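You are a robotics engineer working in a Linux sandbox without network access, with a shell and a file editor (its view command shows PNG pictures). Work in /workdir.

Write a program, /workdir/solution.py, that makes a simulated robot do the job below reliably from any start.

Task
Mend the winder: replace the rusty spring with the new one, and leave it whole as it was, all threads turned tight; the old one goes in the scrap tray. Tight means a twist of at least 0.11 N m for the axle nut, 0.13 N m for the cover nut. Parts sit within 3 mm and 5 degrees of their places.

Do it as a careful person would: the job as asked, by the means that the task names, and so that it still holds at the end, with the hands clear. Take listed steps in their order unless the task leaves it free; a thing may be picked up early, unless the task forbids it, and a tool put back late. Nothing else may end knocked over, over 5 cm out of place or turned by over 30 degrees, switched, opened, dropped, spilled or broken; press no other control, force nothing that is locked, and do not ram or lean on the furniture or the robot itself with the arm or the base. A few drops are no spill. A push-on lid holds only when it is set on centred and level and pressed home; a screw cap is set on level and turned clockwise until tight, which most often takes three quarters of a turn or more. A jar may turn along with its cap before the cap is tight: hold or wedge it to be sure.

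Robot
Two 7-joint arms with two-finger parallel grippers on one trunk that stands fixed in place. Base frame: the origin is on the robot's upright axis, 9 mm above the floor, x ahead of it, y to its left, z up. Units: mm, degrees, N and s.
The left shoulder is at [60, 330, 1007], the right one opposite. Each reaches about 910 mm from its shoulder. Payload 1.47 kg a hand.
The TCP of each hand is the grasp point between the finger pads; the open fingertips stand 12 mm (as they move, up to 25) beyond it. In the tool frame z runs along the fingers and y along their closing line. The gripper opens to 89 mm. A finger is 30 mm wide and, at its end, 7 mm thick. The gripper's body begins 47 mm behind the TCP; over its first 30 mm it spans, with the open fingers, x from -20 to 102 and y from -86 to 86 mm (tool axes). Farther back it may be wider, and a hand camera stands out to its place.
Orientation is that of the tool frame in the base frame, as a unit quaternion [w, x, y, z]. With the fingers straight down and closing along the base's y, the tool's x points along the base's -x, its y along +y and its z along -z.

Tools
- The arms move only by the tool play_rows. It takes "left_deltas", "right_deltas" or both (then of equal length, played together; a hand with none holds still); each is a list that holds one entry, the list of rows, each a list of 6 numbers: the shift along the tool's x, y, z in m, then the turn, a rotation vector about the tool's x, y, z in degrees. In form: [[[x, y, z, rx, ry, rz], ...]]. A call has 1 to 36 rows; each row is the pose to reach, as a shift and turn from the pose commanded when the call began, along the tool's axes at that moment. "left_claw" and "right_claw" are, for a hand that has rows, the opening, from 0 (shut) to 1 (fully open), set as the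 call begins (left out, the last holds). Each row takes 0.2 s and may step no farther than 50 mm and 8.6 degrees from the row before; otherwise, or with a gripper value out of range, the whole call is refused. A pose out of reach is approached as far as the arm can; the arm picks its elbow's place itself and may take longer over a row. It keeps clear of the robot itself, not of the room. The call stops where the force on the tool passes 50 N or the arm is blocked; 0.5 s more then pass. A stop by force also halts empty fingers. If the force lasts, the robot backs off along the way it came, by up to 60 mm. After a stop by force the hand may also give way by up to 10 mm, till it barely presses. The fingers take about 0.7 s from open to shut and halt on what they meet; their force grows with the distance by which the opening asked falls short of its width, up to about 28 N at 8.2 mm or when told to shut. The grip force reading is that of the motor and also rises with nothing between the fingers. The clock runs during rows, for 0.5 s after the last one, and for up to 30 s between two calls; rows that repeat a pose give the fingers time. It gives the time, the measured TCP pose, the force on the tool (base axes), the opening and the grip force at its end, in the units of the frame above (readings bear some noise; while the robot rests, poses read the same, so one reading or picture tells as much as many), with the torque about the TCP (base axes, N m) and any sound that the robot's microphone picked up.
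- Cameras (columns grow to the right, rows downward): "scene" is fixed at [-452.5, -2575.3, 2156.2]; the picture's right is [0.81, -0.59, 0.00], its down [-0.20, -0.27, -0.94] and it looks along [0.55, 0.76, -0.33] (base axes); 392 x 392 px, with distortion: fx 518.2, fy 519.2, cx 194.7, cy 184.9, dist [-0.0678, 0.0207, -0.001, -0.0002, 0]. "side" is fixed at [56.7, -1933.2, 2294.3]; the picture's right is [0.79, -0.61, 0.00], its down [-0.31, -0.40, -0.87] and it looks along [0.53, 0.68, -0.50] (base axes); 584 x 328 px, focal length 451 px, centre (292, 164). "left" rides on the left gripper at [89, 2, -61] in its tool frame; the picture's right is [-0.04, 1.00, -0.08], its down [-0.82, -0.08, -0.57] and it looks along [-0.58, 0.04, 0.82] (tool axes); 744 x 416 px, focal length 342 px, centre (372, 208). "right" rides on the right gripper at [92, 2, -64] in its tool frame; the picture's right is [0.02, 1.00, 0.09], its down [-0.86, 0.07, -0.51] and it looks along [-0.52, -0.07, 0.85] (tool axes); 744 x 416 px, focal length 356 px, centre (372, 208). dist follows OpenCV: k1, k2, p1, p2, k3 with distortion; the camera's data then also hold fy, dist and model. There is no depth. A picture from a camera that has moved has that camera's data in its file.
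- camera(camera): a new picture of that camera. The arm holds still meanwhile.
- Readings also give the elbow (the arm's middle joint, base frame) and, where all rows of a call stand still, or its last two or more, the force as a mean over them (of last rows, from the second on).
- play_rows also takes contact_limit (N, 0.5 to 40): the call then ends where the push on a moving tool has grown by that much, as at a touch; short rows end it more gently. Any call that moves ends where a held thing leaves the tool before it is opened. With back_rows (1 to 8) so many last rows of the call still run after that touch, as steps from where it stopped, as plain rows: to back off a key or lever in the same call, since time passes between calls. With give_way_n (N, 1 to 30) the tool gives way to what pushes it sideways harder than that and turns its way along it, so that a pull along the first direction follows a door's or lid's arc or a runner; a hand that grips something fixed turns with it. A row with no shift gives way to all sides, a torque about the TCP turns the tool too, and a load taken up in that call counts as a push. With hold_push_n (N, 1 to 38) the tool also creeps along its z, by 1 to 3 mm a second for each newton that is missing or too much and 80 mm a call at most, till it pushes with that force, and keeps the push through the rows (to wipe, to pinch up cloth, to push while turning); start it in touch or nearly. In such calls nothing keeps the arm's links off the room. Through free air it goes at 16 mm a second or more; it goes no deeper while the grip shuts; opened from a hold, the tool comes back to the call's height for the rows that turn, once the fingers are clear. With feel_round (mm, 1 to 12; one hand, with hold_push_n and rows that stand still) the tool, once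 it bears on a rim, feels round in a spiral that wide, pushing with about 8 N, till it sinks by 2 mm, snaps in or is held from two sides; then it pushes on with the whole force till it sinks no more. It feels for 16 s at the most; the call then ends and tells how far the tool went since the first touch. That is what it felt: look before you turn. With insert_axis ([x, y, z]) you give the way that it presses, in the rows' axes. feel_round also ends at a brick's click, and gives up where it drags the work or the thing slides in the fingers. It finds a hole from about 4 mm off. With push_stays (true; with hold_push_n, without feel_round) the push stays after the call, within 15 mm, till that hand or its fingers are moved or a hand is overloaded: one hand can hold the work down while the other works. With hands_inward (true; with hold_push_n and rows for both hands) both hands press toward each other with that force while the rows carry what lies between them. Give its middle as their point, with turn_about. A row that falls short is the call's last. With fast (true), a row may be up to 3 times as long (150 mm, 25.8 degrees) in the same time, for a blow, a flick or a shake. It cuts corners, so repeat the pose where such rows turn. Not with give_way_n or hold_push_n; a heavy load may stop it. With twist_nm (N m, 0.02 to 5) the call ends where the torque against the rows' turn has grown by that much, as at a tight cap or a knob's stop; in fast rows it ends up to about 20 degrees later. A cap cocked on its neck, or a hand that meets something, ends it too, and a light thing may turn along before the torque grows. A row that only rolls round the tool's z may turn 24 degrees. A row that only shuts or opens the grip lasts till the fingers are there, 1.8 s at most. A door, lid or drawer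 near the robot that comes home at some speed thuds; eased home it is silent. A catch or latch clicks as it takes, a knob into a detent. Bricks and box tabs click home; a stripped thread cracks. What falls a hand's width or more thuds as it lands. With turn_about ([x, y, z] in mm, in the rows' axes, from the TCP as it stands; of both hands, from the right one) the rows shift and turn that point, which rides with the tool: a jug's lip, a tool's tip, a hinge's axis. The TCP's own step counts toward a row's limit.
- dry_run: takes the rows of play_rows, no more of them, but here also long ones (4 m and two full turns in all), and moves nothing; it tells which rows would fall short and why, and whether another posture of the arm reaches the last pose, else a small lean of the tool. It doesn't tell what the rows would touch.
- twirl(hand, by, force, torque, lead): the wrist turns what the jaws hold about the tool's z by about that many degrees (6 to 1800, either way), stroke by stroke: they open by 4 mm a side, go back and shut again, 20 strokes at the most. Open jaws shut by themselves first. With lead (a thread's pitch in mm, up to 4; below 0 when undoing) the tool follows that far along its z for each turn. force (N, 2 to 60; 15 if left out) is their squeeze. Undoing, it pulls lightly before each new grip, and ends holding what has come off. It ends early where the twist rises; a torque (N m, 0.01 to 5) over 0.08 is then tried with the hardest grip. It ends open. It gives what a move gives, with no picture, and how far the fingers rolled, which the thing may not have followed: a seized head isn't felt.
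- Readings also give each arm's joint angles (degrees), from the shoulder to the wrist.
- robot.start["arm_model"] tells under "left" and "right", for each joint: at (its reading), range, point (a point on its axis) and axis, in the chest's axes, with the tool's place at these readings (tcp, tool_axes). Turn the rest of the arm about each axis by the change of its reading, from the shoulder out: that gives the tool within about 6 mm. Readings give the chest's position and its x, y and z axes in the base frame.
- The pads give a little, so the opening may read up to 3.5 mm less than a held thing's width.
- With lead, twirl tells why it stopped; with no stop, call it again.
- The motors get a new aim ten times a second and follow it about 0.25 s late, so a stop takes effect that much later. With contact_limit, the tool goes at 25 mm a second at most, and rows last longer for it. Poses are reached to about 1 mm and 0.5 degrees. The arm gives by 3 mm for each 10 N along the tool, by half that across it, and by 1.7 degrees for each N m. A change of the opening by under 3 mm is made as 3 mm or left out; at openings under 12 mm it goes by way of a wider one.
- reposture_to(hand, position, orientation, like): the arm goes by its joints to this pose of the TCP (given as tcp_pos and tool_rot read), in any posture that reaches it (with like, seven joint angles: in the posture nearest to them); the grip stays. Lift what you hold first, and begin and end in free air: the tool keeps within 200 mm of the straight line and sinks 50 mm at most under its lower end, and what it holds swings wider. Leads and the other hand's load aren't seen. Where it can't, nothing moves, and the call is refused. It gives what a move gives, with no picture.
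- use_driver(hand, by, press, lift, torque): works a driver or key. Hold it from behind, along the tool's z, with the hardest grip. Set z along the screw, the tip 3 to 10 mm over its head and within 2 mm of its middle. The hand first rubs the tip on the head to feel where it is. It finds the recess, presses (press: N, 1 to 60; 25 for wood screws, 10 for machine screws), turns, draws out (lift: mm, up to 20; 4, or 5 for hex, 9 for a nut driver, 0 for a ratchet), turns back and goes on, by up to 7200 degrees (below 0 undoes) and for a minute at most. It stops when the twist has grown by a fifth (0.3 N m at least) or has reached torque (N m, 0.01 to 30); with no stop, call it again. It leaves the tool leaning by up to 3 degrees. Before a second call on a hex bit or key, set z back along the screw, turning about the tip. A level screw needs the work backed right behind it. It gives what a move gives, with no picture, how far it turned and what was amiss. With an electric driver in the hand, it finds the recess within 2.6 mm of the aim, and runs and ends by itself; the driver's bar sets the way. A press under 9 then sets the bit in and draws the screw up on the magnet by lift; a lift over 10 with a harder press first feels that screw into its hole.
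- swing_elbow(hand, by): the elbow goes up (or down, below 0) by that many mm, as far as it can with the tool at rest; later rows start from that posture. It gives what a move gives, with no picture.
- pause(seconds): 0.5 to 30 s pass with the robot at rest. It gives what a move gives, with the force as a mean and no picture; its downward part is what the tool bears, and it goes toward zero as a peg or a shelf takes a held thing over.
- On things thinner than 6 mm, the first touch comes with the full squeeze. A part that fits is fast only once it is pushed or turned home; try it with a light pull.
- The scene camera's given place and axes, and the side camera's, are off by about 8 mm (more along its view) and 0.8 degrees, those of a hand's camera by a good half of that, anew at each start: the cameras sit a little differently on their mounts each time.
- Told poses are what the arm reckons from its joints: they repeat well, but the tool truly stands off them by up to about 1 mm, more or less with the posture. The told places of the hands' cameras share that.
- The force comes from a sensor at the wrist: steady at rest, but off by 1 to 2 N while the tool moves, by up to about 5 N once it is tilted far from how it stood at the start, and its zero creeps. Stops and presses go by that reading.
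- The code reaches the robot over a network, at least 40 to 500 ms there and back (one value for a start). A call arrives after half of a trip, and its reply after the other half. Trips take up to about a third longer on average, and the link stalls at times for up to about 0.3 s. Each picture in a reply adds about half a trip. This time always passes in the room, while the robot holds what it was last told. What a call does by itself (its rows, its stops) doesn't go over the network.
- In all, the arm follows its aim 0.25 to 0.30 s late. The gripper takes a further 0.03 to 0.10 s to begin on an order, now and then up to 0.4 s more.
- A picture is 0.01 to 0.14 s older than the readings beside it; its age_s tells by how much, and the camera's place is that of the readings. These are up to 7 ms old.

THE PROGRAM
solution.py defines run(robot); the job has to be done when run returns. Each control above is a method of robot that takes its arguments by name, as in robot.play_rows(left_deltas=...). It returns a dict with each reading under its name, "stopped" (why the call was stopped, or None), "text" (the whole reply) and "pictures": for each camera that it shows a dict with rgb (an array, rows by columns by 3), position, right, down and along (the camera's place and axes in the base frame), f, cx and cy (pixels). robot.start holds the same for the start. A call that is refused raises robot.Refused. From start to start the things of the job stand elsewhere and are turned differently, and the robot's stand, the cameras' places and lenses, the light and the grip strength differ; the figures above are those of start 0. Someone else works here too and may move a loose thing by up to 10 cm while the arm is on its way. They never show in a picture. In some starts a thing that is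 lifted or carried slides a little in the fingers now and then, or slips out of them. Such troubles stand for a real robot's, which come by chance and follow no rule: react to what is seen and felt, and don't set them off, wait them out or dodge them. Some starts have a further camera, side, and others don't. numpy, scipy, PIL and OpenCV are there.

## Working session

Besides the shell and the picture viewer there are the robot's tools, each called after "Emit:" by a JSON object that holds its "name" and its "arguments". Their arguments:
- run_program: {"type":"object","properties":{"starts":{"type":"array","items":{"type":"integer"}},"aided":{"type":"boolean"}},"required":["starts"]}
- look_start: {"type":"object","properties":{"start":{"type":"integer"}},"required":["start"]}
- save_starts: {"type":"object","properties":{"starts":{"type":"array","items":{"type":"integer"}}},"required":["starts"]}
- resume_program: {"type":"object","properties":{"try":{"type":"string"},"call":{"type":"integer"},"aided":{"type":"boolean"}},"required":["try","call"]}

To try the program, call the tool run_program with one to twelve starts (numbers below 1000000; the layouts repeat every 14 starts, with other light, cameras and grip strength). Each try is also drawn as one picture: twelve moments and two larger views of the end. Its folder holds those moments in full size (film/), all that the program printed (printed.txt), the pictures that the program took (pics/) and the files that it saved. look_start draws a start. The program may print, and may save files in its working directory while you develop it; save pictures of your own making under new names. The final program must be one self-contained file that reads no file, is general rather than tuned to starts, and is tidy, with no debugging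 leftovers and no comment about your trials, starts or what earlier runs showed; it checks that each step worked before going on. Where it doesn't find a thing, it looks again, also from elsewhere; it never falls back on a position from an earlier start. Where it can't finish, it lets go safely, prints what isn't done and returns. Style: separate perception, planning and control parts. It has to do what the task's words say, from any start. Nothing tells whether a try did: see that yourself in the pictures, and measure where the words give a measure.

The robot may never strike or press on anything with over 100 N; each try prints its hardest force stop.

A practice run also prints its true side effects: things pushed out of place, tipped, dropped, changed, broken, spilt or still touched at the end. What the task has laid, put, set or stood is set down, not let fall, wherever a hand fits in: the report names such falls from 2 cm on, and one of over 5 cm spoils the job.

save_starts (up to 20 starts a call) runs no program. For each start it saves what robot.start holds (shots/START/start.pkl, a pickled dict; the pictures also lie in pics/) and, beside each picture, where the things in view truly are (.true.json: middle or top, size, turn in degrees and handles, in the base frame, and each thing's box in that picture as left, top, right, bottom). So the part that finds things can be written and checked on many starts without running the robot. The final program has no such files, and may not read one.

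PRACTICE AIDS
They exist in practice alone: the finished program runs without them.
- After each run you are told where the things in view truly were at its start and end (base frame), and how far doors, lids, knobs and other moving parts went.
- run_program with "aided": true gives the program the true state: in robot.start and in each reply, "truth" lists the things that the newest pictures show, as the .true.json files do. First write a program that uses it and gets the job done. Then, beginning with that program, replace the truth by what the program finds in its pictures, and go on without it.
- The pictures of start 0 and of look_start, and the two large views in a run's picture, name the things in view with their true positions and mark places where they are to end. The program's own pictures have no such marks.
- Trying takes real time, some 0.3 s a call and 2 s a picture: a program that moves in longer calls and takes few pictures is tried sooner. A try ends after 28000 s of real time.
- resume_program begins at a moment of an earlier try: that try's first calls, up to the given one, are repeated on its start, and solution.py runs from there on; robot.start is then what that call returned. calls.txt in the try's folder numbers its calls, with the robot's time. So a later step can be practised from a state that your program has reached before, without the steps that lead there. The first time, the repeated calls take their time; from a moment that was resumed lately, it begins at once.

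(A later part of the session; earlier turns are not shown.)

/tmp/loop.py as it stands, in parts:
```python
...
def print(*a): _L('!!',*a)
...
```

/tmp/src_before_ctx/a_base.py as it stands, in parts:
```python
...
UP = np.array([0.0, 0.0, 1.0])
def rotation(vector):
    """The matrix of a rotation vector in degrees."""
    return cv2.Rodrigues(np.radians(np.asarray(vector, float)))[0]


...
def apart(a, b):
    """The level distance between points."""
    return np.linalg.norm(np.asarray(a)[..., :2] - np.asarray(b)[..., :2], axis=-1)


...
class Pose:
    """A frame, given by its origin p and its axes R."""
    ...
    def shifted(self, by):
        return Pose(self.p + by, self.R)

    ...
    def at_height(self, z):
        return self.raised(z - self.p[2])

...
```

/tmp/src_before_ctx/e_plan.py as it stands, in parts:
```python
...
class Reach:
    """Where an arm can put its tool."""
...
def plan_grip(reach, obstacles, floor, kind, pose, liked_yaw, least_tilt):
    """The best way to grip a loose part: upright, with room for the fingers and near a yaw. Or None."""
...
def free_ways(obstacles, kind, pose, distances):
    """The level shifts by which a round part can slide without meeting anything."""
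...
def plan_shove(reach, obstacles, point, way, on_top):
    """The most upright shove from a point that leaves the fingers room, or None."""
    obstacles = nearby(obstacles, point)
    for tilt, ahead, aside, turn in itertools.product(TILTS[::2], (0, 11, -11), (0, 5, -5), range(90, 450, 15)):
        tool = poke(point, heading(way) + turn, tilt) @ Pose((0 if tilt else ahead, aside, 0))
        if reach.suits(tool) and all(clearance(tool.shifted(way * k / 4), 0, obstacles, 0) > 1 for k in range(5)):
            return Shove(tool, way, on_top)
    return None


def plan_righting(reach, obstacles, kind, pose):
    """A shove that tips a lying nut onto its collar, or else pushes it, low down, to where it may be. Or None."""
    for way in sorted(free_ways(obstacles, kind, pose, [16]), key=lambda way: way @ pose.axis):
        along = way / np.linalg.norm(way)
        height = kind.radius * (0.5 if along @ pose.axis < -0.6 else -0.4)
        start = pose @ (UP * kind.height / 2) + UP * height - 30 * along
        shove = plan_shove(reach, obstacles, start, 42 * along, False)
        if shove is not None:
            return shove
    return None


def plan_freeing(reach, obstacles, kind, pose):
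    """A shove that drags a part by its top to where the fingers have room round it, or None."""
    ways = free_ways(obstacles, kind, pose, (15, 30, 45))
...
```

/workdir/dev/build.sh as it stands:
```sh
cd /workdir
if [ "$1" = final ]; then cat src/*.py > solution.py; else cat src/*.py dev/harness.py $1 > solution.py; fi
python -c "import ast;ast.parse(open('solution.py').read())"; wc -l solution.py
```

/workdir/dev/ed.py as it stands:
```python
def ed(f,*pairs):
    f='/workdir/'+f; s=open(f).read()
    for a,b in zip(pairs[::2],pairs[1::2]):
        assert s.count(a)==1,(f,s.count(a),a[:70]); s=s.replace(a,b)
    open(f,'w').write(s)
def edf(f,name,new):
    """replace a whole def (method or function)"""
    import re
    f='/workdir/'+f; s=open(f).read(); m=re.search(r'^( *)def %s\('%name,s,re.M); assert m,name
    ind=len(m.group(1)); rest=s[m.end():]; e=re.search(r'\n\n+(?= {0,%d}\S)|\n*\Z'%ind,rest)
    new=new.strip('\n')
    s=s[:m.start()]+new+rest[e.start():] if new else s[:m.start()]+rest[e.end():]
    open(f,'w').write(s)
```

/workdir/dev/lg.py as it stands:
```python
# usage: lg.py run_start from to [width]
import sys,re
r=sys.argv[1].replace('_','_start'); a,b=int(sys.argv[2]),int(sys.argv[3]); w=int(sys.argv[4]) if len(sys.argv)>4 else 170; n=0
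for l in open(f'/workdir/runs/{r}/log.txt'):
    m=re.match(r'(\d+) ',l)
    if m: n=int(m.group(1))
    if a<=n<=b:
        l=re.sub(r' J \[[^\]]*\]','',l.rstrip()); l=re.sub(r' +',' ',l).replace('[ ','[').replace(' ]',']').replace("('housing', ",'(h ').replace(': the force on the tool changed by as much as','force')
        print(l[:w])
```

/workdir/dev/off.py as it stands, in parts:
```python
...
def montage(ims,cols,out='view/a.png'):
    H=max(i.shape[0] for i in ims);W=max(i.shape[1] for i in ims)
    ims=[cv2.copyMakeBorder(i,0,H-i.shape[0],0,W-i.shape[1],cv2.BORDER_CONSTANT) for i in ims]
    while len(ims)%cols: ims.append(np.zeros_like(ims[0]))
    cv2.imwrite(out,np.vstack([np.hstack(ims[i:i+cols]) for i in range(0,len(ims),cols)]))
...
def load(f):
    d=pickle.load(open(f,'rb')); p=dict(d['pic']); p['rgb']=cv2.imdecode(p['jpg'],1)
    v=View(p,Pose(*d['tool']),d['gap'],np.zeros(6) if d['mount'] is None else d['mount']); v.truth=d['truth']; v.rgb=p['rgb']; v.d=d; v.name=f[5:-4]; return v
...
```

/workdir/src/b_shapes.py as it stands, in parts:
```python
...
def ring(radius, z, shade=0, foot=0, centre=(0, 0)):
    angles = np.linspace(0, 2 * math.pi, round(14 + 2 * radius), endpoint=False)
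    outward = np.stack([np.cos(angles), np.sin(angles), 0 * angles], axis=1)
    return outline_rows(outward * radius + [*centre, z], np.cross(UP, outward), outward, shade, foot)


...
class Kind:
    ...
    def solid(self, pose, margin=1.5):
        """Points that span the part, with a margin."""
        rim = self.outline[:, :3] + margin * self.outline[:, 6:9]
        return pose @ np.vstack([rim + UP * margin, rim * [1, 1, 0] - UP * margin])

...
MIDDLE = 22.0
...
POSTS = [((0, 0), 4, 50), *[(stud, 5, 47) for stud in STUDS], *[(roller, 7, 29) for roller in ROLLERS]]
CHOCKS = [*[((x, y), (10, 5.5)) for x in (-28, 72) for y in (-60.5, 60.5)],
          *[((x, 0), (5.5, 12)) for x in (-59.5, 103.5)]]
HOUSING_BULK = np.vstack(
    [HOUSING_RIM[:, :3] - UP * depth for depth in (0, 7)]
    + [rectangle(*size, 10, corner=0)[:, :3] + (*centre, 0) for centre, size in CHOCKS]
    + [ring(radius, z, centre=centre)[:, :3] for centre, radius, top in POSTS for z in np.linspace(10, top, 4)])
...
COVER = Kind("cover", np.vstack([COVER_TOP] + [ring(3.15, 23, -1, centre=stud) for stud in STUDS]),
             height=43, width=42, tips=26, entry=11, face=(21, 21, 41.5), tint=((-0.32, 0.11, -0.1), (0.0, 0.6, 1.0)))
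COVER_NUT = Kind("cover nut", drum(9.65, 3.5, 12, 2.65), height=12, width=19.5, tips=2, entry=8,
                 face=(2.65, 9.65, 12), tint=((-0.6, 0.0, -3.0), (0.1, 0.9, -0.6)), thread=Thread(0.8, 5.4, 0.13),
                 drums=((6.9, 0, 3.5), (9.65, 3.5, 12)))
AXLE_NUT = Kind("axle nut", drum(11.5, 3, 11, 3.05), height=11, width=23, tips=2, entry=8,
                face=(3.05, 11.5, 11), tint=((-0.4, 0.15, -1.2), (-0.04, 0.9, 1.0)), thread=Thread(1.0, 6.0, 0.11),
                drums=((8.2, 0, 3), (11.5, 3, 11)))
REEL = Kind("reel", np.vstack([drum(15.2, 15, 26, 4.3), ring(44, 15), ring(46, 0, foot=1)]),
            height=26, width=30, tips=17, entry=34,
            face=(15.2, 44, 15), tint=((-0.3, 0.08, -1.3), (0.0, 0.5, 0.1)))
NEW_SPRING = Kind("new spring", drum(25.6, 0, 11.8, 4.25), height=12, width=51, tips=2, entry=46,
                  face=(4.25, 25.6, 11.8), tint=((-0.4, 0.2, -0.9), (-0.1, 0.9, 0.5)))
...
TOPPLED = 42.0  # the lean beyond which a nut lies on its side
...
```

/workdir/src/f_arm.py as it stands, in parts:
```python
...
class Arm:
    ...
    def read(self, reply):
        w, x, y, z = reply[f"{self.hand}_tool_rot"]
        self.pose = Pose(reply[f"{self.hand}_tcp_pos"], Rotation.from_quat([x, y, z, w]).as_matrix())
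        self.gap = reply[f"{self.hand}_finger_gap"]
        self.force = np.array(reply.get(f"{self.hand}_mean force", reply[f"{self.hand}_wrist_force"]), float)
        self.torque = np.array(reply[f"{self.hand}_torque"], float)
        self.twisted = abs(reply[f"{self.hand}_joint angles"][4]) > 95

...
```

```bash
cd /workdir && cat dev/loop.sh dev/loop.py dev/dl.sh dev/fl.sh dev/off.py; ls runs | sed 's/_start.*//' | uniq -c | tr '\n' ' '; nproc; free -g | head -2; df -h /workdir | tail -1
```

```text
cd /workdir; sed "s/=COUNTS/=$1/" dev/loop.py > /tmp/loop.py; sh dev/build.sh /tmp/loop.py

# drop loop
_S['tmax']=2000; _S['pmax']=260
_rng=np.random.default_rng(); _out=[]
_COUNTS=COUNTS
_quiet=print
def print(*a): _L('!!',*a)
def _drop(j,part):
    j.find(part)
    if j.is_seated(part): j.remove(part); j.find(part)
    if part.kind.on_head: j.tumble(part); raise Mishap('tumbled')
    a=j.pick_loose(part,j.arms)
    if a is not j.main or a.aim.lean>8:
        j.park(a); j.find(part); a=j.pick_loose(part,[j.main])
    for _ in range(100):
        u=_rng.random()
        foot=j.winder@(MIDDLE+_rng.uniform(-130,130),0,0)+(_rng.uniform(-120,50),0,0) if u<.7 else j.seat(part).p
        goal=j.carry_pose(a,foot); goal=goal.at_height(j.clear_height(a))
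        if a.reach.has(goal) and apart(goal.p,a.aim.p)>60: break
    a.move(a.aim.at_height(goal.p[2])); s=a.aim; ch=s.toward(goal); n=math.ceil(max(apart(goal.p,s.p)/30,math.sqrt(apart(goal.p,s.p)/4)))
    path=[s.nudged(ch*k) for k in (1-np.cos(np.linspace(0,math.pi,n+1)[1:]))/2]
    i=int(_rng.integers(0,n)); w=part.kind.width
    if i: a.play(path[:i],fast=True)
    a.play((path[i:]+[path[-1]]*2)[:2],w+14,fast=True); _L('   DROP',part.kind.name,'at',j.winder.inverse()@(a.aim@a.hold).p)
    part.pose=a.pose@a.hold; a.part=None; part.astray=True; _S['fresh']=part
_look1=Arm.look
def _look2(a):
    v=_look1(a); p=_S.pop('fresh',None)
    if p is not None:
        t=_true(p.kind.name,p.pose.p); _out.append('%s'%(t and t[1])); _L('   FELL',p.kind.name,t and t[1],t and _S['job'].winder.inverse()@t[0].p)
    return v
_look2.__code__=_look2.__code__.replace(co_name='_look'); Arm.look=_look2
def _mend(j):
    j.attempt('survey',j.survey,())
    try:
        for part,n in zip(j.parts,_COUNTS):
            if not any(_COUNTS[j.parts.index(part):]): break
            if part is not j.new: j.attempt('take off '+part.kind.name,j.remove,(part,))
            if not n: continue
            _out.append('|'+part.kind.name[:4])
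            try:
                for k in range(n): j.attempt('drop '+part.kind.name,lambda p:_drop(j,p),(part,))
                j.attempt('clear '+part.kind.name,j.remove,(part,))
            except Failure as f:
                _L('!! FAILURE',f); _out.append('FAIL(v%d)'%_S['pic']); j.bumps=[]
    finally: _print(' '.join(_out))
    return []
Job.mend=_mend
# drop log of the newest (or given) run
cd /workdir; d=${1:-$(ls -d runs/* | tail -1)}; echo $d
grep 'DROP\|!!\|= search\|= measure\|   grip\|Traceback\|Error' $d/log.txt | grep -v 'search [a-z ]* None$' | sed 's/  */ /g;s/\[ /[/g;s/ \]/]/g;s/While trying to [a-z ]*: //' | uniq | cut -c1-140 | head -${2:-60}
# condensed drop-loop log
grep -E "^##|FELL|!!|shove |= search|PIC.*straddle" runs/$(echo $1 | sed 's/_/_start/')/log.txt | grep -v "^[0-9]* t" | sed "s/  */ /g; s/While trying to [a-z ]*: //; s/('housing.*//; s/true \[[^]]*\]//; s/array//g; s/ cpu.*//; s/straddle.*/str/; s/ t [0-9.]*$//; s/\[ /[/g" | awk '{ if ($0 ~ /search.*None/) n++; else { if(n) printf "(none x%d) ", n; n=0; if ($0 ~ /^##/) printf "\n"; printf "%s ;", $0 } }' | cut -c1-${2:-420}
import sys,glob,pickle,os
os.chdir('/workdir')
for f in sorted(glob.glob('src/*.py')): exec(compile(open(f).read(),f,'exec'))
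def quat_R(q): return Rotation.from_quat([q[1],q[2],q[3],q[0]]).as_matrix()
def start_view(s,h,mount=np.zeros(6)):
    st=pickle.load(open(f'shots/{s}/start.pkl','rb'))
    return View(st['pictures'][h],Pose(st[h+'_tcp_pos'],quat_R(st[h+'_tool_rot'])),st[h+'_finger_gap'],mount)
def old_view(f,gap=88.8,mount=np.zeros(6)):
    d=pickle.load(open(f,'rb')); s=int(f.split('start')[1].split('/')[0]); v0=start_view(s,'left')
    tool=camera_pose(d['pic'])@(v0.told.inverse()@v0.tool)
    v=View(d['pic'],tool,gap,mount); v.truth=d['truth']; v.rgb=d['pic']['rgb']; return v
def tr(v,name): return [t for t in v.truth if t['name']==name]
def tpose(t): return Pose.level([*t['centre'][:2],t['foot_top_z'][0]],t['yaw'])
def draw(v,items,scale=3,pad=25,gamma=True):
    P=np.vstack([v.project(p@o[:,:3]) for o,p in items]); H,W=v.image.shape[:2]
    x0,y0=np.clip(P.min(0)-pad,0,[W-10,H-10]).astype(int); x1,y1=np.clip(P.max(0)+pad,[x0+10,y0+10],[W,H]).astype(int)
    im=np.clip(v.image[y0:y1,x0:x1,::-1],0,255).astype(np.uint8)
    if scale<0: scale=-scale/max(im.shape[:2])
    im=cv2.resize(np.ascontiguousarray(im),None,fx=scale,fy=scale,interpolation=cv2.INTER_CUBIC)
    for o,p in items:
        m=EdgeMatch(v,o,p,2); ok=np.zeros(len(o),bool); ok[m.found]=abs(m.misfit(v,o,p))<.9
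        for q,a,b in zip(v.project(p@o[:,:3]),m.visible,ok):
            if a: cv2.circle(im,tuple(((q-[x0,y0]+.5)*scale).astype(int)),1,(0,200,0) if b else (0,0,255),-1)
    return np.ascontiguousarray(im[::-1,::-1])
def montage(ims,cols,out='view/a.png'):
    H=max(i.shape[0] for i in ims);W=max(i.shape[1] for i in ims)
    ims=[cv2.copyMakeBorder(i,0,H-i.shape[0],0,W-i.shape[1],cv2.BORDER_CONSTANT) for i in ims]
    while len(ims)%cols: ims.append(np.zeros_like(ims[0]))
    cv2.imwrite(out,np.vstack([np.hstack(ims[i:i+cols]) for i in range(0,len(ims),cols)]))
np.set_printoptions(precision=2,suppress=True,linewidth=200)
def load(f):
    d=pickle.load(open(f,'rb')); p=dict(d['pic']); p['rgb']=cv2.imdecode(p['jpg'],1)
    v=View(p,Pose(*d['tool']),d['gap'],np.zeros(6) if d['mount'] is None else d['mount']); v.truth=d['truth']; v.rgb=p['rgb']; v.d=d; v.name=f[5:-4]; return v
def geo(views,T,fn,k0,sp,psp=[2,2,2,0,0,0],reaches=(5,3,2,2)):
    k0=np.array(k0,float)
    x,s,vis=fit_edges(lambda x:[(v,fn(*(k0+x[6:])),T.nudged(x[:6])) for v in views],[*psp,*sp],reaches)
    return x[:6],k0+x[6:],s,vis,[(fn(*(k0+x[6:])),T.nudged(x[:6]))]
def RG(r,z,n,sh=0,ft=0,c=(0,0)):
    o=ring(n,z,sh,ft); o[:,:2]=o[:,:2]*r/n+c; return o
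def RQ(a,b,z,sh,A=75,B=54,c=5):
    o=rectangle(A,B,z,sh,0,c); o[:,0]*=a/A; o[:,1]*=b/B; return o
      1 002       1 003       1 004       1 005       1 006       3 007       4 008       1 010       4 011       4 012       4 013      12 014       1 015       1 016       1 017      12 018      12 019       3 021       6 022       6 023       1 024       1 025       6 026       6 027      12 028       1 029       1 030       1 031      12 032       1 033       1 034       1 035      12 036      12 037      12 038 2
               total        used        free      shared  buff/cache   available
Mem:               3           0           3           0           0           3
/dev/vda        252G  6.4G   75G   8% /
```

```bash
cd /workdir && cat src/c_view.py
```

```text
# ======================================================================================
# Perception
# ======================================================================================


def camera_pose(picture):
    axes = np.array([picture["right"], picture["down"], picture["along"]], float).T
    return Pose(picture["position"], Rotation.from_matrix(axes).as_matrix())


class View:
    """A picture of a hand's camera, with the tool's pose and opening at that moment."""

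    def __init__(self, picture, tool, gap, mount):
        self.image = cv2.GaussianBlur(np.sqrt(picture["rgb"].astype(np.float32) * 255), (0, 0), 0.6)
        self.focal = float(picture["f"])
        self.centre = np.array([picture["cx"], picture["cy"]]) - 0.5
        self.told, self.tool, self.gap = camera_pose(picture), tool, gap
        self.camera = self.told @ Pose().nudged(mount)
        self.clear = np.zeros(self.image.shape[:2], np.uint8)
        self.clear[3:-3, 3:-3] = 1

    def remounted(self, mount):
        """This view, had the camera sat off its told place by so much."""
        other = copy.copy(self)
        other.camera = self.told @ Pose().nudged(mount)
        return other

    def without(self, *solids):
        """This view with convex solids, each given by its corners, masked out."""
        other = copy.copy(self)
        other.clear = self.clear.copy()
        for corners in solids:
            pixels = np.clip(self.project(corners), -5000, 5000).astype(np.int32)
            cv2.fillConvexPoly(other.clear, cv2.convexHull(pixels), 0)
        return other

    def without_fingers(self, margin=0.8):
        return self.without(*[self.tool @ list(itertools.product(*box)) for box in finger_boxes(self.gap, margin)])

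    def project(self, points):
        local = (points - self.camera.p) @ self.camera.R
        return local[..., :2] / np.maximum(local[..., 2:], 1.0) * self.focal + self.centre

    def on_level(self, pixel, z):
        """Where the ray of a pixel meets the height z."""
        ray = self.camera.R @ [*((pixel - self.centre) / self.focal), 1.0]
        return self.camera.p + ray * (z - self.camera.p[2]) / ray[2]

    def shows(self, pixels):
        height, width = self.clear.shape
        index = np.clip(np.round(pixels), 0, [width - 1, height - 1]).astype(int)
        return self.clear[index[..., 1], index[..., 0]] > 0

    def colours(self, pixels):
        """The picture at a grid of pixels."""
        return cv2.remap(self.image, pixels.astype(np.float32), None, cv2.INTER_LINEAR,
                         borderMode=cv2.BORDER_REPLICATE)


class EdgeMatch:
    """The edges of a picture that lie within reach (pixels) of a placed outline."""

    def __init__(self, view, outline, pose, reach):
        points, outward = pose @ outline[:, :3], outline[:, 6:9] @ pose.R.T
        sight = view.camera.p - points
        facing = (outline[:, 10] == 0) | ((sight * outward).sum(1) > 0.2 * np.linalg.norm(sight, axis=1))
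        pixels = view.project(points)
        along = view.project(points + 0.2 * outline[:, 3:6] @ pose.R.T) - pixels
        along /= np.linalg.norm(along, axis=1, keepdims=True) + 1e-9
        across = along[:, ::-1] * [1, -1]
        across *= np.sign(((view.project(points + 0.2 * outward) - pixels) * across).sum(1))[:, None]

        steps = np.arange(-reach - 1, reach + 1.25, 0.5)
        scan = pixels[:, None] + steps[None, :, None] * across[:, None]
        profile = sum(view.colours(scan + k * along[:, None]) for k in (-1, 0, 1)) / 3
        drop = profile[:, :-2] - profile[:, 2:]
        strength = np.linalg.norm(drop, axis=2)
        before, middle, after = strength[:, :-2], strength[:, 1:-1], strength[:, 2:]
        steps = steps[2:-2]
        peaks = (middle >= before) & (middle > after) & (middle > 4) & (drop[:, 1:-1, 2] * outline[:, 9:10] >= 0)
        merit = peaks * np.tanh(middle / 25) * np.exp(-0.7 * (steps / reach) ** 2)
        best = np.arange(len(points)), merit.argmax(1)
        bend = np.minimum(before[best] - 2 * middle[best] + after[best], -1e-6)
        offsets = steps[best[1]] + 0.25 * np.clip((before[best] - after[best]) / bend, -1, 1)

        self.expected = facing
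        self.visible = facing & view.shows(pixels)
        self.found = self.visible & peaks[best]
        self.edges, self.across = pixels + offsets[:, None] * across, across

    def misfit(self, view, outline, pose):
        """The distances in pixels from the placed outline to the edges found."""
        return ((view.project(pose @ outline[:, :3]) - self.edges) * self.across).sum(1)[self.found]


def fit_edges(scene, spread, reaches):
    """Finds the x for which the (view, outline, pose) of scene(x) lie on edges.

    spread is how far from zero each figure of x is likely to be. Returns x, the share
    of the visible outline that lies on edges, and the share of it that is visible.
    """
    spread = np.asarray(spread, float)
    free = np.flatnonzero(spread)
    x = np.zeros(len(spread))

    def misfit(at):
        return np.concatenate([match.misfit(*sight) for match, sight in zip(matches, scene(at))])

    for reach in reaches:
        matches = [EdgeMatch(*sight, reach) for sight in scene(x)]
        errors, noise = misfit(x), max(0.4, reach / 5)
        slopes = np.stack([(misfit(x + 0.01 * unit) - errors) / 0.01 for unit in np.eye(len(x))[free]], axis=1)
        step = np.zeros(len(free))
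        for widen in (3, 2, 1, 1):
            weights = 1 / ((widen * noise) ** 2 + (errors + slopes @ step) ** 2)
            step = -np.linalg.solve(slopes.T * weights @ slopes + np.diag(spread[free] ** -2),
                                    slopes.T @ (weights * errors) + x[free] / spread[free] ** 2)
        x[free] += step
    visible = sum(match.visible.sum() for match in matches)
    expected = sum(match.expected.sum() for match in matches)
    return x, (abs(misfit(x)) < 0.9).sum() / max(visible, 1), visible / expected


@dataclass
class Sighting:
    pose: Pose
    support: float  # share of the visible outline that lies on edges
    visible: float  # share of the outline that is visible


def fit_pose(views, outline, guess, spread, reaches=(6, 4, 2.5, 2)):
    """The pose near a guess at which an outline matches the views."""
    x, support, visible = fit_edges(lambda by: [(view, outline, guess.nudged(by)) for view in views],
                                    spread, reaches)
    return Sighting(guess.nudged(x), support, visible)


def fit_silhouette(view, mask, corners, guess):
    """The level pose near a guess at which a convex solid best covers its patch of a mask."""

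    def drawn(points):
        canvas = np.zeros_like(view.clear)
        return cv2.fillConvexPoly(canvas, cv2.convexHull(np.round(8 * points).astype(np.int32)), 1, shift=3)

    def overlap(pose):
        shape = drawn(view.project(pose @ corners)) & view.clear
        return np.count_nonzero(shape & patch) / max(1, np.count_nonzero(shape | patch))

    labels = cv2.connectedComponents(cv2.morphologyEx(mask.astype(np.uint8), cv2.MORPH_OPEN, np.ones((5, 5))))[1]
    areas = np.bincount(labels[drawn(view.project(guess @ corners)) > 0], minlength=2)[1:]
    if areas.max() == 0:
        return Sighting(guess, 0.0, 0.0)
    patch = drawn(np.argwhere(np.isin(labels, 1 + np.flatnonzero(areas > areas.max() / 20)))[:, ::-1]) & view.clear
    pose, best = guess, overlap(guess)
    for step in (8, 8, 4, 4, 2, 2, 1, 1, 0.5):
        for x, y, turn in step * np.vstack([np.eye(3), -np.eye(3)]):
            other = pose @ Pose.level((x, y, 0), turn)
            best, pose = max((best, pose), (overlap(other), other), key=lambda pair: pair[0])
    pixels = view.project(pose @ corners)
    visible = np.count_nonzero(drawn(pixels) & view.clear) / cv2.contourArea(cv2.convexHull(pixels.astype(np.float32)))
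    return Sighting(pose, best, visible)
```

```bash
cd /workdir && cat > dev/cov.py <<'EOF'
# planner coverage for fallen nuts
exec(open('/workdir/dev/off.py').read())
import time
st=pickle.load(open('shots/0/start.pkl','rb'))
RE=[Reach(np.add(st["chest position"], st["arm_model"][h]["point"][1])) for h in ('left','right')]
def winders():
    out=[]
    for f in sorted(glob.glob('runs/03[26]_*/state03.pkl')):
        d=pickle.load(open(f,'rb')); out.append(Pose(d['winder'][0],np.array(d['winder'][1])))
    return out
def obst(state):
    o=[HOUSING_BULK,Pose((0,0,4))@NEW_SPRING.outline[:,:3]]
    if state!='bare': o.append(Pose((0,0,16))@REEL.outline[:,:3])
    if state=='closed': o.append(Pose((0,0,16))@COVER.outline[:,:3])
    return np.vstack(o)
def inside(P,state):
    x,y,z=P.T; ax,ay=abs(x-MIDDLE),abs(y); r=np.hypot(x,y)
    hit=(ax<75)&(ay<54)&(z<(39 if state=='closed' else 16))&((ax>72)|(ay>51)|(state=='closed'))
    for (cx,cy),(a,b) in CHOCKS: hit|=(abs(x-cx)<a)&(abs(y-cy)<b)&(z<10)
    for c,rad,top in POSTS: hit|=(apart(P,c)<rad-.5)&(z<top)
    hit|=(r<25.6)&(z<16)
    if state!='bare': hit|=(r<45)&(z>16)&(z<31)
    return hit.any()
def sample(rng,state,lying,where):
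    kind=COVER_NUT if state=='closed' else AXLE_NUT
    pts=np.vstack([ring(r*k,z)[:,:3] for r,a,b in kind.drums for z in np.linspace(a,b,4) for k in (1,.7,.4)])
    while True:
        xy=(MIDDLE+rng.uniform(-110,110),rng.uniform(-90,90)); isin=abs(xy[0]-MIDDLE)<73 and abs(xy[1])<52
        if isin!=(where=='in'): continue
        z=4*isin; b=rng.uniform(0,360)
        P=Pose((*xy,z+kind.radius),rotation(UP*b)@rotation((0,90,0)))@Pose(-UP*kind.height/2) if lying else Pose((*xy,z))
        if inside(P@pts,state): continue
        d=rotation(UP*(b+90+rng.normal()*35))[:,0]
        for k in range(40):
            if inside(P.shifted(d)@pts,state): return kind,P
            P=P.shifted(d)
        if rng.random()<.15: return kind,P
def decide(W,state,kind,P):
    O=W@obst(state); P=W@P; re=sorted(RE,key=lambda r:apart(r.shoulder,P.p))
    if P.lean>TOPPLED:
        for r in re:
            s=plan_righting(r,O,kind,P)
            if s: 
                al=s.way@P.axis/np.linalg.norm(s.way)
                return ('top' if s.on_top else 'side')+('R' if al<-.6 else 'H' if al>.6 else 'roll')
        return 'none'
    gs=[g for g in (plan_grip(r,O,W.p[2],kind,P,0,0) for r in re) if g]
    if not gs: return 'far'
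    g=min(gs,key=lambda g:g.cost)
    if g.room>=2: return 'grip'
    if any(plan_freeing(r,O,kind,P) for r in re): return 'free'
    return 'tight' if g.room>=0 else 'none'
if __name__=='__main__':
    from collections import Counter
    Ws=winders(); N=int(sys.argv[1]); ims=[]
    for lying in [int(c) for c in sys.argv[2]]:
        for state,where in (('closed','out'),('reel','out'),('reel','in'),('bare','in')):
            rng=np.random.default_rng(1); c=Counter(); t=time.time(); tm=0
            im=np.full((400,500,3),255,np.uint8); px=lambda p:(int(250+(p[0]-MIDDLE)*2),int(200-p[1]*2))
            for p in obst(state): cv2.circle(im,px(p),1,(90,90,90),-1)
            for i in range(N):
                kind,P=sample(rng,'reel' if state=='bare' else state,lying,where); t1=time.time(); r=decide(Ws[i%len(Ws)],state,kind,P); c[r]+=1; tm=max(tm,time.time()-t1)
                h=cv2.convexHull(np.array([px(p) for p in kind.solid(P,0)],np.int32))
                cv2.polylines(im,[h],True,(0,0,255) if r in('none','far') else (0,160,255) if r=='tight' else (190,235,190),1)
            print(lying,state,where,dict(c),'%.0fs max %.1f'%(time.time()-t,tm),flush=True); ims.append(im)
    montage(ims,2 if len(ims)==4 else 4)
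EOF
OMP_NUM_THREADS=1 timeout 550 python dev/cov.py 60 1
```

```text
1 closed out {'sideroll': 2, 'sideR': 32, 'none': 25, 'sideH': 1} 90s max 6.4
1 reel out {'none': 12, 'sideR': 45, 'sideroll': 2, 'sideH': 1} 42s max 5.5
1 reel in {'none': 49, 'sideR': 11} 37s max 3.2
1 bare in {'none': 35, 'sideR': 23, 'sideroll': 1, 'sideH': 1} 64s max 5.0
```

```bash
cd /workdir && python - <<'EOF'
import sys; sys.path.insert(0,'dev')
from ed import *
edf('src/e_plan.py','plan_righting','''
def plan_righting(reach, obstacles, kind, pose):
    """A shove that tips a lying nut onto its collar, or else moves it to where it may be tipped. Or None."""
    middle = pose @ (UP * kind.height / 2)
    ways = sorted(free_ways(obstacles, kind, pose, [16]), key=lambda way: way @ pose.axis)
    for run_up, way in itertools.product((30, 20, 0), ways):
        along = way / np.linalg.norm(way)
        height = kind.radius * (1 if run_up == 0 else 0.5 if along @ pose.axis < -0.6 else -0.4)
        start = middle + UP * height - run_up * along
        shove = plan_shove(reach, obstacles, start, max(run_up + 12, 25) * along, run_up == 0)
        if shove is not None:
            return shove
    return None
''')
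ed('src/e_plan.py','(0, 11, -11), (0, 5, -5), range(90, 450, 15)','(0, 11, -11, 14, -14), (0, 5, -5), range(90, 450, 15)')
EOF
OMP_NUM_THREADS=1 timeout 570 python dev/cov.py 30 1
```

```text
1 closed out {'sideroll': 2, 'sideR': 19, 'toproll': 4, 'topR': 3, 'topH': 1, 'none': 1} 84s max 12.6
1 reel out {'toproll': 8, 'sideR': 20, 'topH': 1, 'sideroll': 1} 57s max 10.4
1 reel in {'none': 17, 'sideR': 3, 'topH': 3, 'toproll': 6, 'topR': 1} 36s max 6.5
1 bare in {'none': 4, 'sideR': 10, 'toproll': 12, 'topR': 4} 69s max 10.0
```

View /workdir/view/a.png

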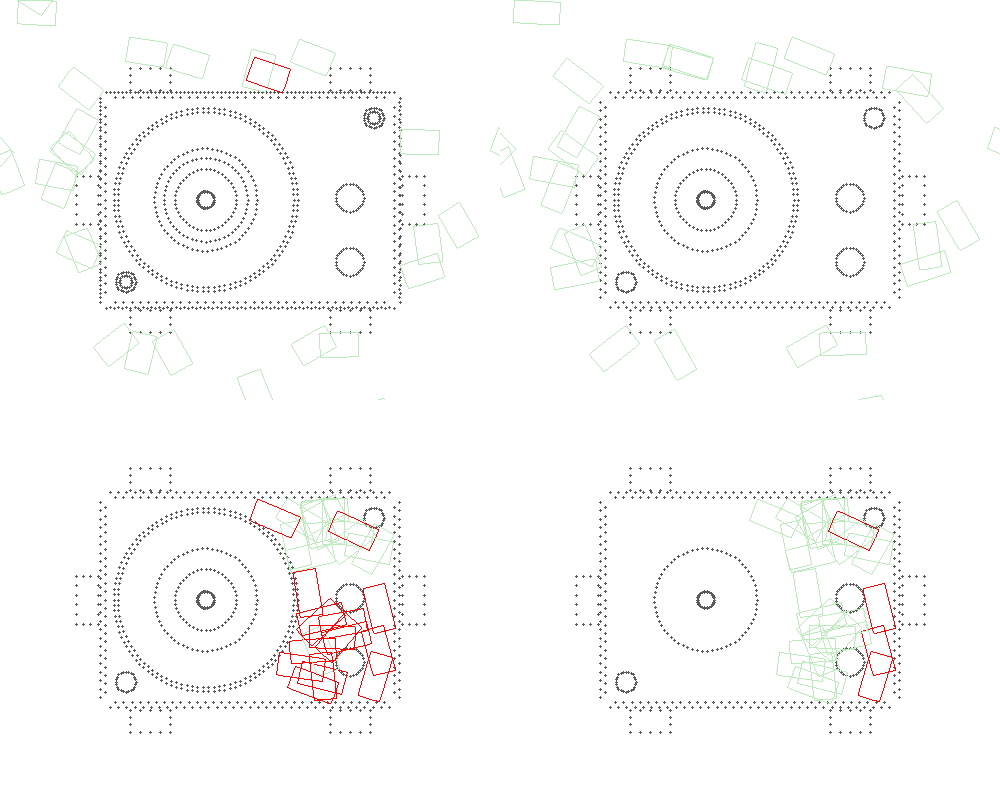

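```bash
cd /workdir && python - <<'EOF'
import sys; sys.path.insert(0,'dev')
from ed import *
edf('src/e_plan.py','plan_righting','''
def plan_righting(reach, obstacles, kind, pose):
    """A shove that tips a lying nut onto its collar, or else pushes or drags it to where it may be. Or None."""
    middle = pose @ (UP * kind.height / 2)
    for way in sorted(free_ways(obstacles, kind, pose, [16]), key=lambda way: way @ pose.axis):
        along = way / np.linalg.norm(way)
        height = kind.radius * (0.5 if along @ pose.axis < -0.6 else -0.4)
        shove = plan_shove(reach, obstacles, middle + UP * height - 30 * along, 42 * along, False)
        if shove is not None:
            return shove
    heights = (pose @ kind.outline[:, :3])[:, 2]
    return plan_freeing(reach, obstacles, replace(kind, height=np.ptp(heights)), Pose(middle).at_height(heights.min()))
''')
EOF
OMP_NUM_THREADS=1 timeout 570 python dev/cov.py 30 1; sh dev/build.sh
```

```text
1 closed out {'sideroll': 2, 'sideR': 18, 'toproll': 3, 'topR': 3, 'topH': 3, 'none': 1} 55s max 12.3
1 reel out {'topH': 7, 'sideR': 20, 'toproll': 2, 'sideroll': 1} 30s max 4.8
1 reel in {'none': 26, 'sideR': 4} 36s max 6.1
1 bare in {'none': 11, 'sideR': 11, 'topH': 4, 'topR': 2, 'toproll': 2} 66s max 6.8
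1993 solution.py
```

Emit:
{"name": "run_program", "arguments": {"starts": [4009], "aided": true}}

```text
start 4009: the program ran to its end; ended at 945 s after 488 calls; force stops 1, the hardest at 50 N; side effects: none; picture: runs/039_start4009/film.png
truly, at the start (base frame, mm): new spring middle [610.0, 52.0, 757.0], turned 119.0 degrees; winder cover middle [730.0, 124.0, 788.0], turned -86.0 degrees; cover nut middle [685.0, 183.0, 796.0], turned -86.0 degrees; cover nut middle [775.0, 65.0, 797.0], turned -151.0 degrees; winder scrap top [750.0, -109.0, 755.0], turned 134.0 degrees; winder work board middle [690.0, 121.0, 748.0], turned -86.0 degrees; winder housing middle [730.0, 124.0, 776.0], turned -86.0 degrees; scrap tray middle [750.0, -109.0, 763.0], turned 134.0 degrees
truly, at the end (base frame, mm): new spring middle [728.0, 146.0, 761.0], turned 120.0 degrees; winder cover middle [729.0, 125.0, 788.0], turned -86.0 degrees; cover nut middle [775.0, 65.0, 796.0], turned 69.0 degrees; rusty spring middle [752.0, -110.0, 761.0], turned -41.0 degrees; winder scrap top [751.0, -109.0, 755.0], turned 134.0 degrees; winder work board middle [690.0, 121.0, 748.0], turned -86.0 degrees; winder housing middle [730.0, 124.0, 776.0], turned -86.0 degrees; scrap tray middle [751.0, -109.0, 763.0], turned 134.0 degrees
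[t945 c488] The winder is mended and the rusty spring is in the scrap tray.
```

```bash
cd /workdir && sh dev/fl.sh 039_4009 900; echo; grep -n "50 N\|passed" runs/039_start4009/log.txt | cut -c1-260
```

```text
## 0 find the winder call 0 ;
## 1 take off the cover nut call 16 ;20 PIC v009 str ;
## 2 take off the cover nut call 58 ;62 PIC v011 str ;
## 3 take off the cover call 115 ;119 PIC v013 str ;
## 4 take off the axle nut call 128 ;132 PIC v015 str ;
## 5 take off the reel call 163 ;167 PIC v017 str ;
## 6 take off the rusty spring call 176 ;180 PIC v019 str ;
## 7 lay the rusty spring in the scrap tray call 189 ;196 PIC v022 str ;
## 8 fit the new spring call 210 ;214 PIC v026 str ;
## 9 fit the reel call 229 ;233 PIC v030 str ;
## 10 fit the axle nut call 248 ;252 PIC v034 str ;
## 11 fit the cover call 307 ;311 PIC v038 str ;
## 12 fit the cover nut call 327 ;331 PIC v042 str ;
## 13 fit the cover nut call 425 ;429 PIC v046 str ;
## 14 see that the rusty spring is still in the tray call 485 ;!! The winder is mended and the rusty spring is in the scrap tray. ;

198:171 t349 L grip<close_on<pick [728.8 146.8 808.4] y3.6 l0.1 g30.0 F [-0.5  0.1  1.3] Tz-0.01 J [16, 56, 0, 58, 0, 66, 19] STOP  3 : the force on the tool passed its limit at 50 N (the readings are  
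```

```bash
cd /workdir && grep -H "passed its limit" runs/0{18,19,2?,3?}_*/log.txt | sed 's/  */ /g;s/ J \[[^]]*\]//;s/runs.//;s/.log.txt//;s/: the force on the tool passed its limit//' | cut -c1-190; python dev/lg.py 039_4009 165 176 200
```

```text
018_start11:260 t499 L _play<grip<close_on [721.6 135. 809.7] y2.1 l0.4 g29.9 F [-0.6 0.1 1. ] Tz0.00 STOP 3  at 50 N (the readings are 
018_start5:220 t430 L _play<grip<close_on [728.1 146.1 808. ] y3.6 l0.2 g30.0 F [-0.3 -0.1 1.2] Tz0.03 STOP 2  at 50 N (the readings are 
028_start203:182 t392 L grip<close_on<pick [705.2 87.5 799.3] y6.9 l0.1 g29.5 F [-0.6 0.5 1.5] Tz0.02 STOP 2  at 50 N (the readings are 
028_start204:162 t368 L grip<close_on<pick [736.3 158.1 800.2] y-4.2 l0.1 g30.0 F [-0.6 0.7 1.1] Tz0.01 STOP 2  at 50 N (the readings are 
032_start217:184 t397 L grip<close_on<pick [707.2 86.8 798.7] y6.3 l0.3 g29.9 F [0.1 0.3 0.8] Tz0.02 STOP 3  at 50 N (the readings are 
036_start226:171 t375 L grip<close_on<pick [724. 138.7 804.7] y1.0 l0.4 g29.9 F [ 0. -0.1 0.9] Tz-0.01 STOP 3  at 50 N (the readings are 
039_start4009:171 t349 L grip<close_on<pick [728.8 146.8 808.4] y3.6 l0.1 g30.0 F [-0.5 0.1 1.3] Tz-0.01 STOP 3  at 50 N (the readings are 
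165 PIC v016 view_of<find<remove (h [730.0, 124.0, 776.0], -86.0, 0)
 = spot8 z766 reel [728.9 145.3 766.6] y0.0 l0.0 true [729. 146. 767.] y-86 tilt 0 ERR [-0.1 -0.7 -0.4]
166 t344 L move<go<straddle [728.7 144.9 837.] y3.7 l0.1 g38.9 F [0.1 0.2 0.1] Tz-0.01
167 PIC v017 straddle<pick<remove (h [730.0, 124.0, 776.0], -86.0, 0)
 = winder winder housing [728.9 146.1 750.3] y-86.3 l0.0 true [728.5 145.9 751.] y-86 tilt 0 ERR [0.5 0.2 -0.7]
168 t345 L move<straddle<pick [729.3 145.4 829.3] y3.6 l0.0 g38.9 F [-0.2 -0.1 0.1] Tz-0.01
169 t347 L slide<straddle<pick [729.2 146.8 808.7] y3.6 l0.0 g38.9 F [-0.2 0. 0.3] Tz-0.01
170 t348 L grip<close_on<pick [729.2 146.7 808.8] y3.6 l0.0 g38.9 F [-0.2 -0. 0.2] Tz-0.01
171 t349 L grip<close_on<pick [728.8 146.8 808.4] y3.6 l0.1 g30.0 F [-0.5 0.1 1.3] Tz-0.01 STOP 3 : the force on the tool passed its limit at 50 N (the readings are
172 t352 L slide<draw_up<pick [729.3 146.6 845.9] y3.6 l0.1 g30.0 F [-0.1 0. -0.7] Tz-0.01
 spot reel [600.1 146. 750.6]
173 t354 L move<go<lay_down [600.1 145.9 850.4] y3.6 l0.1 g30.0 F [0.2 -0.2 -0.4] Tz-0.01
174 t358 L slide<lay_down<park [600.2 145.4 792.4] y3.6 l0.2 g30.0 F [0.3 -0.5 0.6] Tz-0.02 STOP 18 force was asked; the comma
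175 t360 L grip<release<lay_down [600.3 145.4 792.4] y3.6 l0.2 g39.3 F [0. -0.4 0.4] Tz-0.01
176 t361 L move<release<lay_down [600.1 145.4 837.7] y3.6 l0.2 g39.3 F [-0.4 -0.4 0.2] Tz-0.01
## 6 take off the rusty spring call 176 t 361.0 cpu 2grep: runs/019_*/log.txt: No such file or directory
```

```bash
cd /workdir && cat > solution.py <<'EOF'
import numpy as np
def run(robot):
    def row(y=0,g=None,n=3,x=0,rz=0):
        k={} if g is None else dict(left_claw=g/89)
        return robot.play_rows(left_deltas=[[[x/1000,y/1000,0,0,0,rz]]*n],**k)
    r=row(g=15); print(r['text'][:600]); row(g=39)
    for mode in ([15],[26,15],[33,15],[0]):
        out=[]
        for want in (147.5,147,146.5,146,145.5,145,144.5,144,146.8,146.8):
            for _ in range(2):
                p=row(n=1)['left_tcp_pos']; row(y=-(want-p[1])*.7)
            p=row()['left_tcp_pos']; s=''
            for g in mode:
                r=row(g=g); s+='S'+r['stopped'].split('at ')[1][:3] if r['stopped'] else '.'
            out.append('%.1f%s%.0f'%(p[1],s,r['left_wrist_force'][1])); row(g=39)
        print(mode,' '.join(out))
EOF
```

```text
(no output)
```

Emit:
{"name": "resume_program", "arguments": {"try": "039_start4009", "call": 170}}

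```text
start 4009: the program ran to its end; ended at 721 s after 302 calls; force stops 1, the hardest at 50 N; side effects: none; picture: runs/040_start4009/film.png
truly, at the start (base frame, mm): new spring middle [610.0, 52.0, 757.0], turned 119.0 degrees; winder cover middle [730.0, 124.0, 788.0], turned -86.0 degrees; cover nut middle [685.0, 183.0, 796.0], turned -86.0 degrees; cover nut middle [775.0, 65.0, 797.0], turned -151.0 degrees; winder scrap top [750.0, -109.0, 755.0], turned 134.0 degrees; winder work board middle [690.0, 121.0, 748.0], turned -86.0 degrees; winder housing middle [730.0, 124.0, 776.0], turned -86.0 degrees; scrap tray middle [750.0, -109.0, 763.0], turned 134.0 degrees
truly, at the end (base frame, mm): new spring middle [610.0, 52.0, 757.0], turned 119.0 degrees; strap reel middle [729.0, 147.0, 780.0], turned -109.0 degrees; winder cover middle [731.0, 300.0, 772.0], turned -86.0 degrees; cover nut middle [609.0, 335.0, 757.0], turned -25.0 degrees; cover nut middle [588.0, -12.0, 757.0], turned 115.0 degrees; winder scrap top [751.0, -109.0, 755.0], turned 134.0 degrees; winder housing middle [731.0, 124.0, 776.0], turned -86.0 degrees; winder work board middle [690.0, 121.0, 748.0], turned -86.0 degrees; scrap tray middle [751.0, -109.0, 763.0], turned 134.0 degrees; shutter winder leaflet middle [1037.0, 41.0, 868.0], turned -90.0 degrees
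t: 349.4
left_tcp_pos: [728.6, 146.6, 808.5]
left_tool_rot: [-0.001, 1.0, 0.031, 0.0]
left_wrist_force: [-0.3, 0.3, 0.1]
left_mean force: [-0.51, 0.15, 1.29]
left_torque: [-0.05, -0.04, -0.01]
left_finger_gap: 30.0
left_grip_force: 27.8
left_joint angles: [15.5, 56.5, -0.4, 57.6, 0.2, 65.9, 18.8]
left_elbow: [323.0, 257.0, 1125.0]
right_tcp_pos: [620.0, -329.9, 976.8]
right_tool_rot: [-0.001, 1.0, 0.001, 0.002]
right_wrist_force: [0.0, 0.6, -0.1]
right_mean force: [0.05, 0.62, -0.08]
right_torque: [-0.08, 0.01, -0.01]
right_finger_gap: 88.8
right_grip_force: 0.1
right_joint angles: [0.8, 16.8,
[15] 148.1.-3 146.5.-0 146.5.-0 146.5.-0 145.2.-0 145.5.0 143.7.2 144.3.2 146.8.-0 146.7.0
[26, 15] 147.9..-1 147.1..-0 147.0..-0 145.5..-0 145.9..0 144.6..-0 144.7..1 143.4..3 145.9..0 147.6..-0
[33, 15] 147.2..-2 147.5..0 146.2..0 146.3..0 144.7..2 145.2..0 144.4..2 144.5..2 146.7..-0 146.6..0
[0] 147.9.-2 147.2.-0 147.1.-0 145.8.0 145.9.1 145.4.2 144.4.3 143.8.3 146.8.-0 146.7.0
```

```bash
cd /workdir && cat > solution.py <<'EOF'
def run(robot):
    for g in (33,15):
        r=robot.play_rows(left_deltas=[[[0]*6]*3],left_claw=g/89)
        print(g,r['left_finger_gap'],r['left_grip_force'],r['left_wrist_force'],r['stopped'])
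EOF
```

```text
(no output)
```

Emit:
{"name": "resume_program", "arguments": {"try": "039_start4009", "call": 170}}

```text
start 4009: the program ran to its end; ended at 351 s after 2 calls; force stops 0; side effects: winder reel is still touched; picture: runs/041_start4009/film.png
truly, at the start (base frame, mm): new spring middle [610.0, 52.0, 757.0], turned 119.0 degrees; winder cover middle [730.0, 124.0, 788.0], turned -86.0 degrees; cover nut middle [685.0, 183.0, 796.0], turned -86.0 degrees; cover nut middle [775.0, 65.0, 797.0], turned -151.0 degrees; winder scrap top [750.0, -109.0, 755.0], turned 134.0 degrees; winder work board middle [690.0, 121.0, 748.0], turned -86.0 degrees; winder housing middle [730.0, 124.0, 776.0], turned -86.0 degrees; scrap tray middle [750.0, -109.0, 763.0], turned 134.0 degrees
truly, at the end (base frame, mm): new spring middle [610.0, 52.0, 757.0], turned 119.0 degrees; strap reel middle [729.0, 146.0, 780.0], turned -86.0 degrees; guide roller middle [704.0, 72.0, 767.0], turned -87.0 degrees; guide roller middle [735.0, 74.0, 767.0], turned -87.0 degrees; winder cover middle [731.0, 300.0, 772.0], turned -86.0 degrees; axle nut middle [678.0, 4.0, 756.0], turned 7.0 degrees; cover nut middle [609.0, 335.0, 757.0], turned -25.0 degrees; cover nut middle [588.0, -12.0, 757.0], turned 115.0 degrees; winder scrap top [751.0, -109.0, 755.0], turned 134.0 degrees; winder housing middle [730.0, 124.0, 776.0], turned -86.0 degrees; winder work board middle [690.0, 121.0, 748.0], turned -86.0 degrees; scrap tray middle [751.0, -109.0, 763.0], turned 134.0 degrees; shutter winder leaflet middle [1037.0, 41.0, 868.0], turned -90.0 degrees
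33 32.8 0.0 [-0.1, 0.0, 0.3] None
15 30.0 27.6 [-0.2, -0.1, 0.1] None
```

```bash
cd /workdir && cat solution.py
```

```text
def run(robot):
    for g in (33,15):
        r=robot.play_rows(left_deltas=[[[0]*6]*3],left_claw=g/89)
        print(g,r['left_finger_gap'],r['left_grip_force'],r['left_wrist_force'],r['stopped'])
```

Emit:
{"name": "resume_program", "arguments": {"try": "036_start226", "call": 170}}

```text
start 226: the program ran to its end; ended at 376 s after 2 calls; force stops 1, the hardest at 50 N; side effects: winder reel is still touched; picture: runs/042_start226/film.png
truly, at the start (base frame, mm): new spring middle [705.0, -38.0, 753.0], turned 76.0 degrees; winder cover middle [726.0, 116.0, 785.0], turned -89.0 degrees; cover nut middle [683.0, 177.0, 792.0], turned -89.0 degrees; cover nut middle [768.0, 55.0, 794.0], turned 174.0 degrees; winder scrap top [705.0, -140.0, 751.0], turned 7.0 degrees; scrap tray middle [705.0, -140.0, 759.0], turned 7.0 degrees; winder work board middle [685.0, 115.0, 744.0], turned -89.0 degrees
truly, at the end (base frame, mm): new spring middle [705.0, -38.0, 753.0], turned 76.0 degrees; strap reel middle [725.0, 139.0, 777.0], turned -90.0 degrees; winder cover middle [726.0, 293.0, 769.0], turned -89.0 degrees; cover nut middle [598.0, 234.0, 753.0], turned -17.0 degrees; cover nut middle [638.0, -47.0, 753.0], turned 97.0 degrees; winder scrap top [705.0, -140.0, 751.0], turned 7.0 degrees; winder housing middle [725.0, 116.0, 773.0], turned -89.0 degrees; winder work board middle [686.0, 115.0, 744.0], turned -89.0 degrees; scrap tray middle [705.0, -140.0, 759.0], turned 7.0 degrees; shutter winder leaflet middle [1026.0, 94.0, 865.0], turned -78.0 degrees
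33 32.8 0.1 [0.2, -0.2, 0.4] None
15 29.9 27.1 [0.4, 0.0, 0.3] stopped in row 3 (left hand): the force on the tool passed its limit at 50 N (the readings are from after the stop); the commanded pose is now the measured one
```

Emit:
{"name": "resume_program", "arguments": {"try": "032_start217", "call": 183}}

```text
start 217: the program ran to its end; ended at 399 s after 2 calls; force stops 0; side effects: winder reel is still touched; picture: runs/043_start217/film.png
truly, at the start (base frame, mm): new spring middle [725.0, -87.0, 748.0], turned 164.0 degrees; winder cover middle [708.0, 65.0, 779.0], turned -83.0 degrees; cover nut middle [660.0, 122.0, 788.0], turned -34.0 degrees; cover nut middle [756.0, 9.0, 787.0], turned -83.0 degrees; winder scrap top [752.0, -179.0, 746.0], turned 12.0 degrees
truly, at the end (base frame, mm): new spring middle [725.0, -87.0, 748.0], turned 164.0 degrees; strap reel middle [706.0, 86.0, 771.0], turned -83.0 degrees; guide roller middle [685.0, 12.0, 758.0], turned -84.0 degrees; winder cover middle [681.0, 239.0, 763.0], turned -84.0 degrees; axle nut middle [586.0, 216.0, 747.0], turned 5.0 degrees; cover nut middle [575.0, 167.0, 748.0], turned 114.0 degrees; cover nut middle [597.0, -117.0, 748.0], turned -64.0 degrees; winder scrap top [752.0, -180.0, 746.0], turned 12.0 degrees; winder housing middle [709.0, 65.0, 767.0], turned -83.0 degrees; winder work board middle [669.0, 60.0, 739.0], turned -83.0 degrees; scrap tray middle [752.0, -180.0, 754.0], turned 12.0 degrees; shutter winder leaflet middle [1015.0, 3.0, 859.0], turned -77.0 degrees
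33 34.0 0.0 [0.5, -0.2, -0.1] None
15 29.9 27.0 [0.5, 0.1, -0.1] None
```

Emit:
{"name": "resume_program", "arguments": {"try": "028_start204", "call": 161}}

```text
start 204: the program ran to its end; ended at 370 s after 2 calls; force stops 0; side effects: winder reel is still touched; picture: runs/044_start204/film.png
truly, at the start (base frame, mm): new spring middle [766.0, 14.0, 748.0], turned 176.0 degrees; winder cover middle [736.0, 135.0, 780.0], turned -94.0 degrees; cover nut middle [699.0, 200.0, 788.0], turned -58.0 degrees; winder scrap top [685.0, -117.0, 746.0], turned 164.0 degrees; winder work board middle [696.0, 138.0, 739.0], turned -94.0 degrees; scrap tray middle [685.0, -117.0, 754.0], turned 164.0 degrees; winder housing middle [736.0, 135.0, 767.0], turned -94.0 degrees
truly, at the end (base frame, mm): new spring middle [766.0, 14.0, 748.0], turned 176.0 degrees; strap reel middle [737.0, 158.0, 771.0], turned -93.0 degrees; winder cover middle [736.0, 312.0, 764.0], turned -94.0 degrees; cover nut middle [591.0, 262.0, 748.0], turned 93.0 degrees; winder scrap top [685.0, -117.0, 746.0], turned 164.0 degrees; winder housing middle [736.0, 135.0, 767.0], turned -93.0 degrees; winder work board middle [696.0, 138.0, 739.0], turned -94.0 degrees; scrap tray middle [685.0, -117.0, 754.0], turned 164.0 degrees; shutter winder leaflet middle [1012.0, 38.0, 860.0], turned -100.0 degrees
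33 33.3 0.0 [-0.1, 0.4, 0.0] None
15 30.0 27.9 [-0.1, 0.6, 0.1] None
```

```bash
cd /workdir && sed -i 's/(33,15)/(33,28,25,22,15,39,15,39,15)/' solution.py
```

```text
(no output)
```

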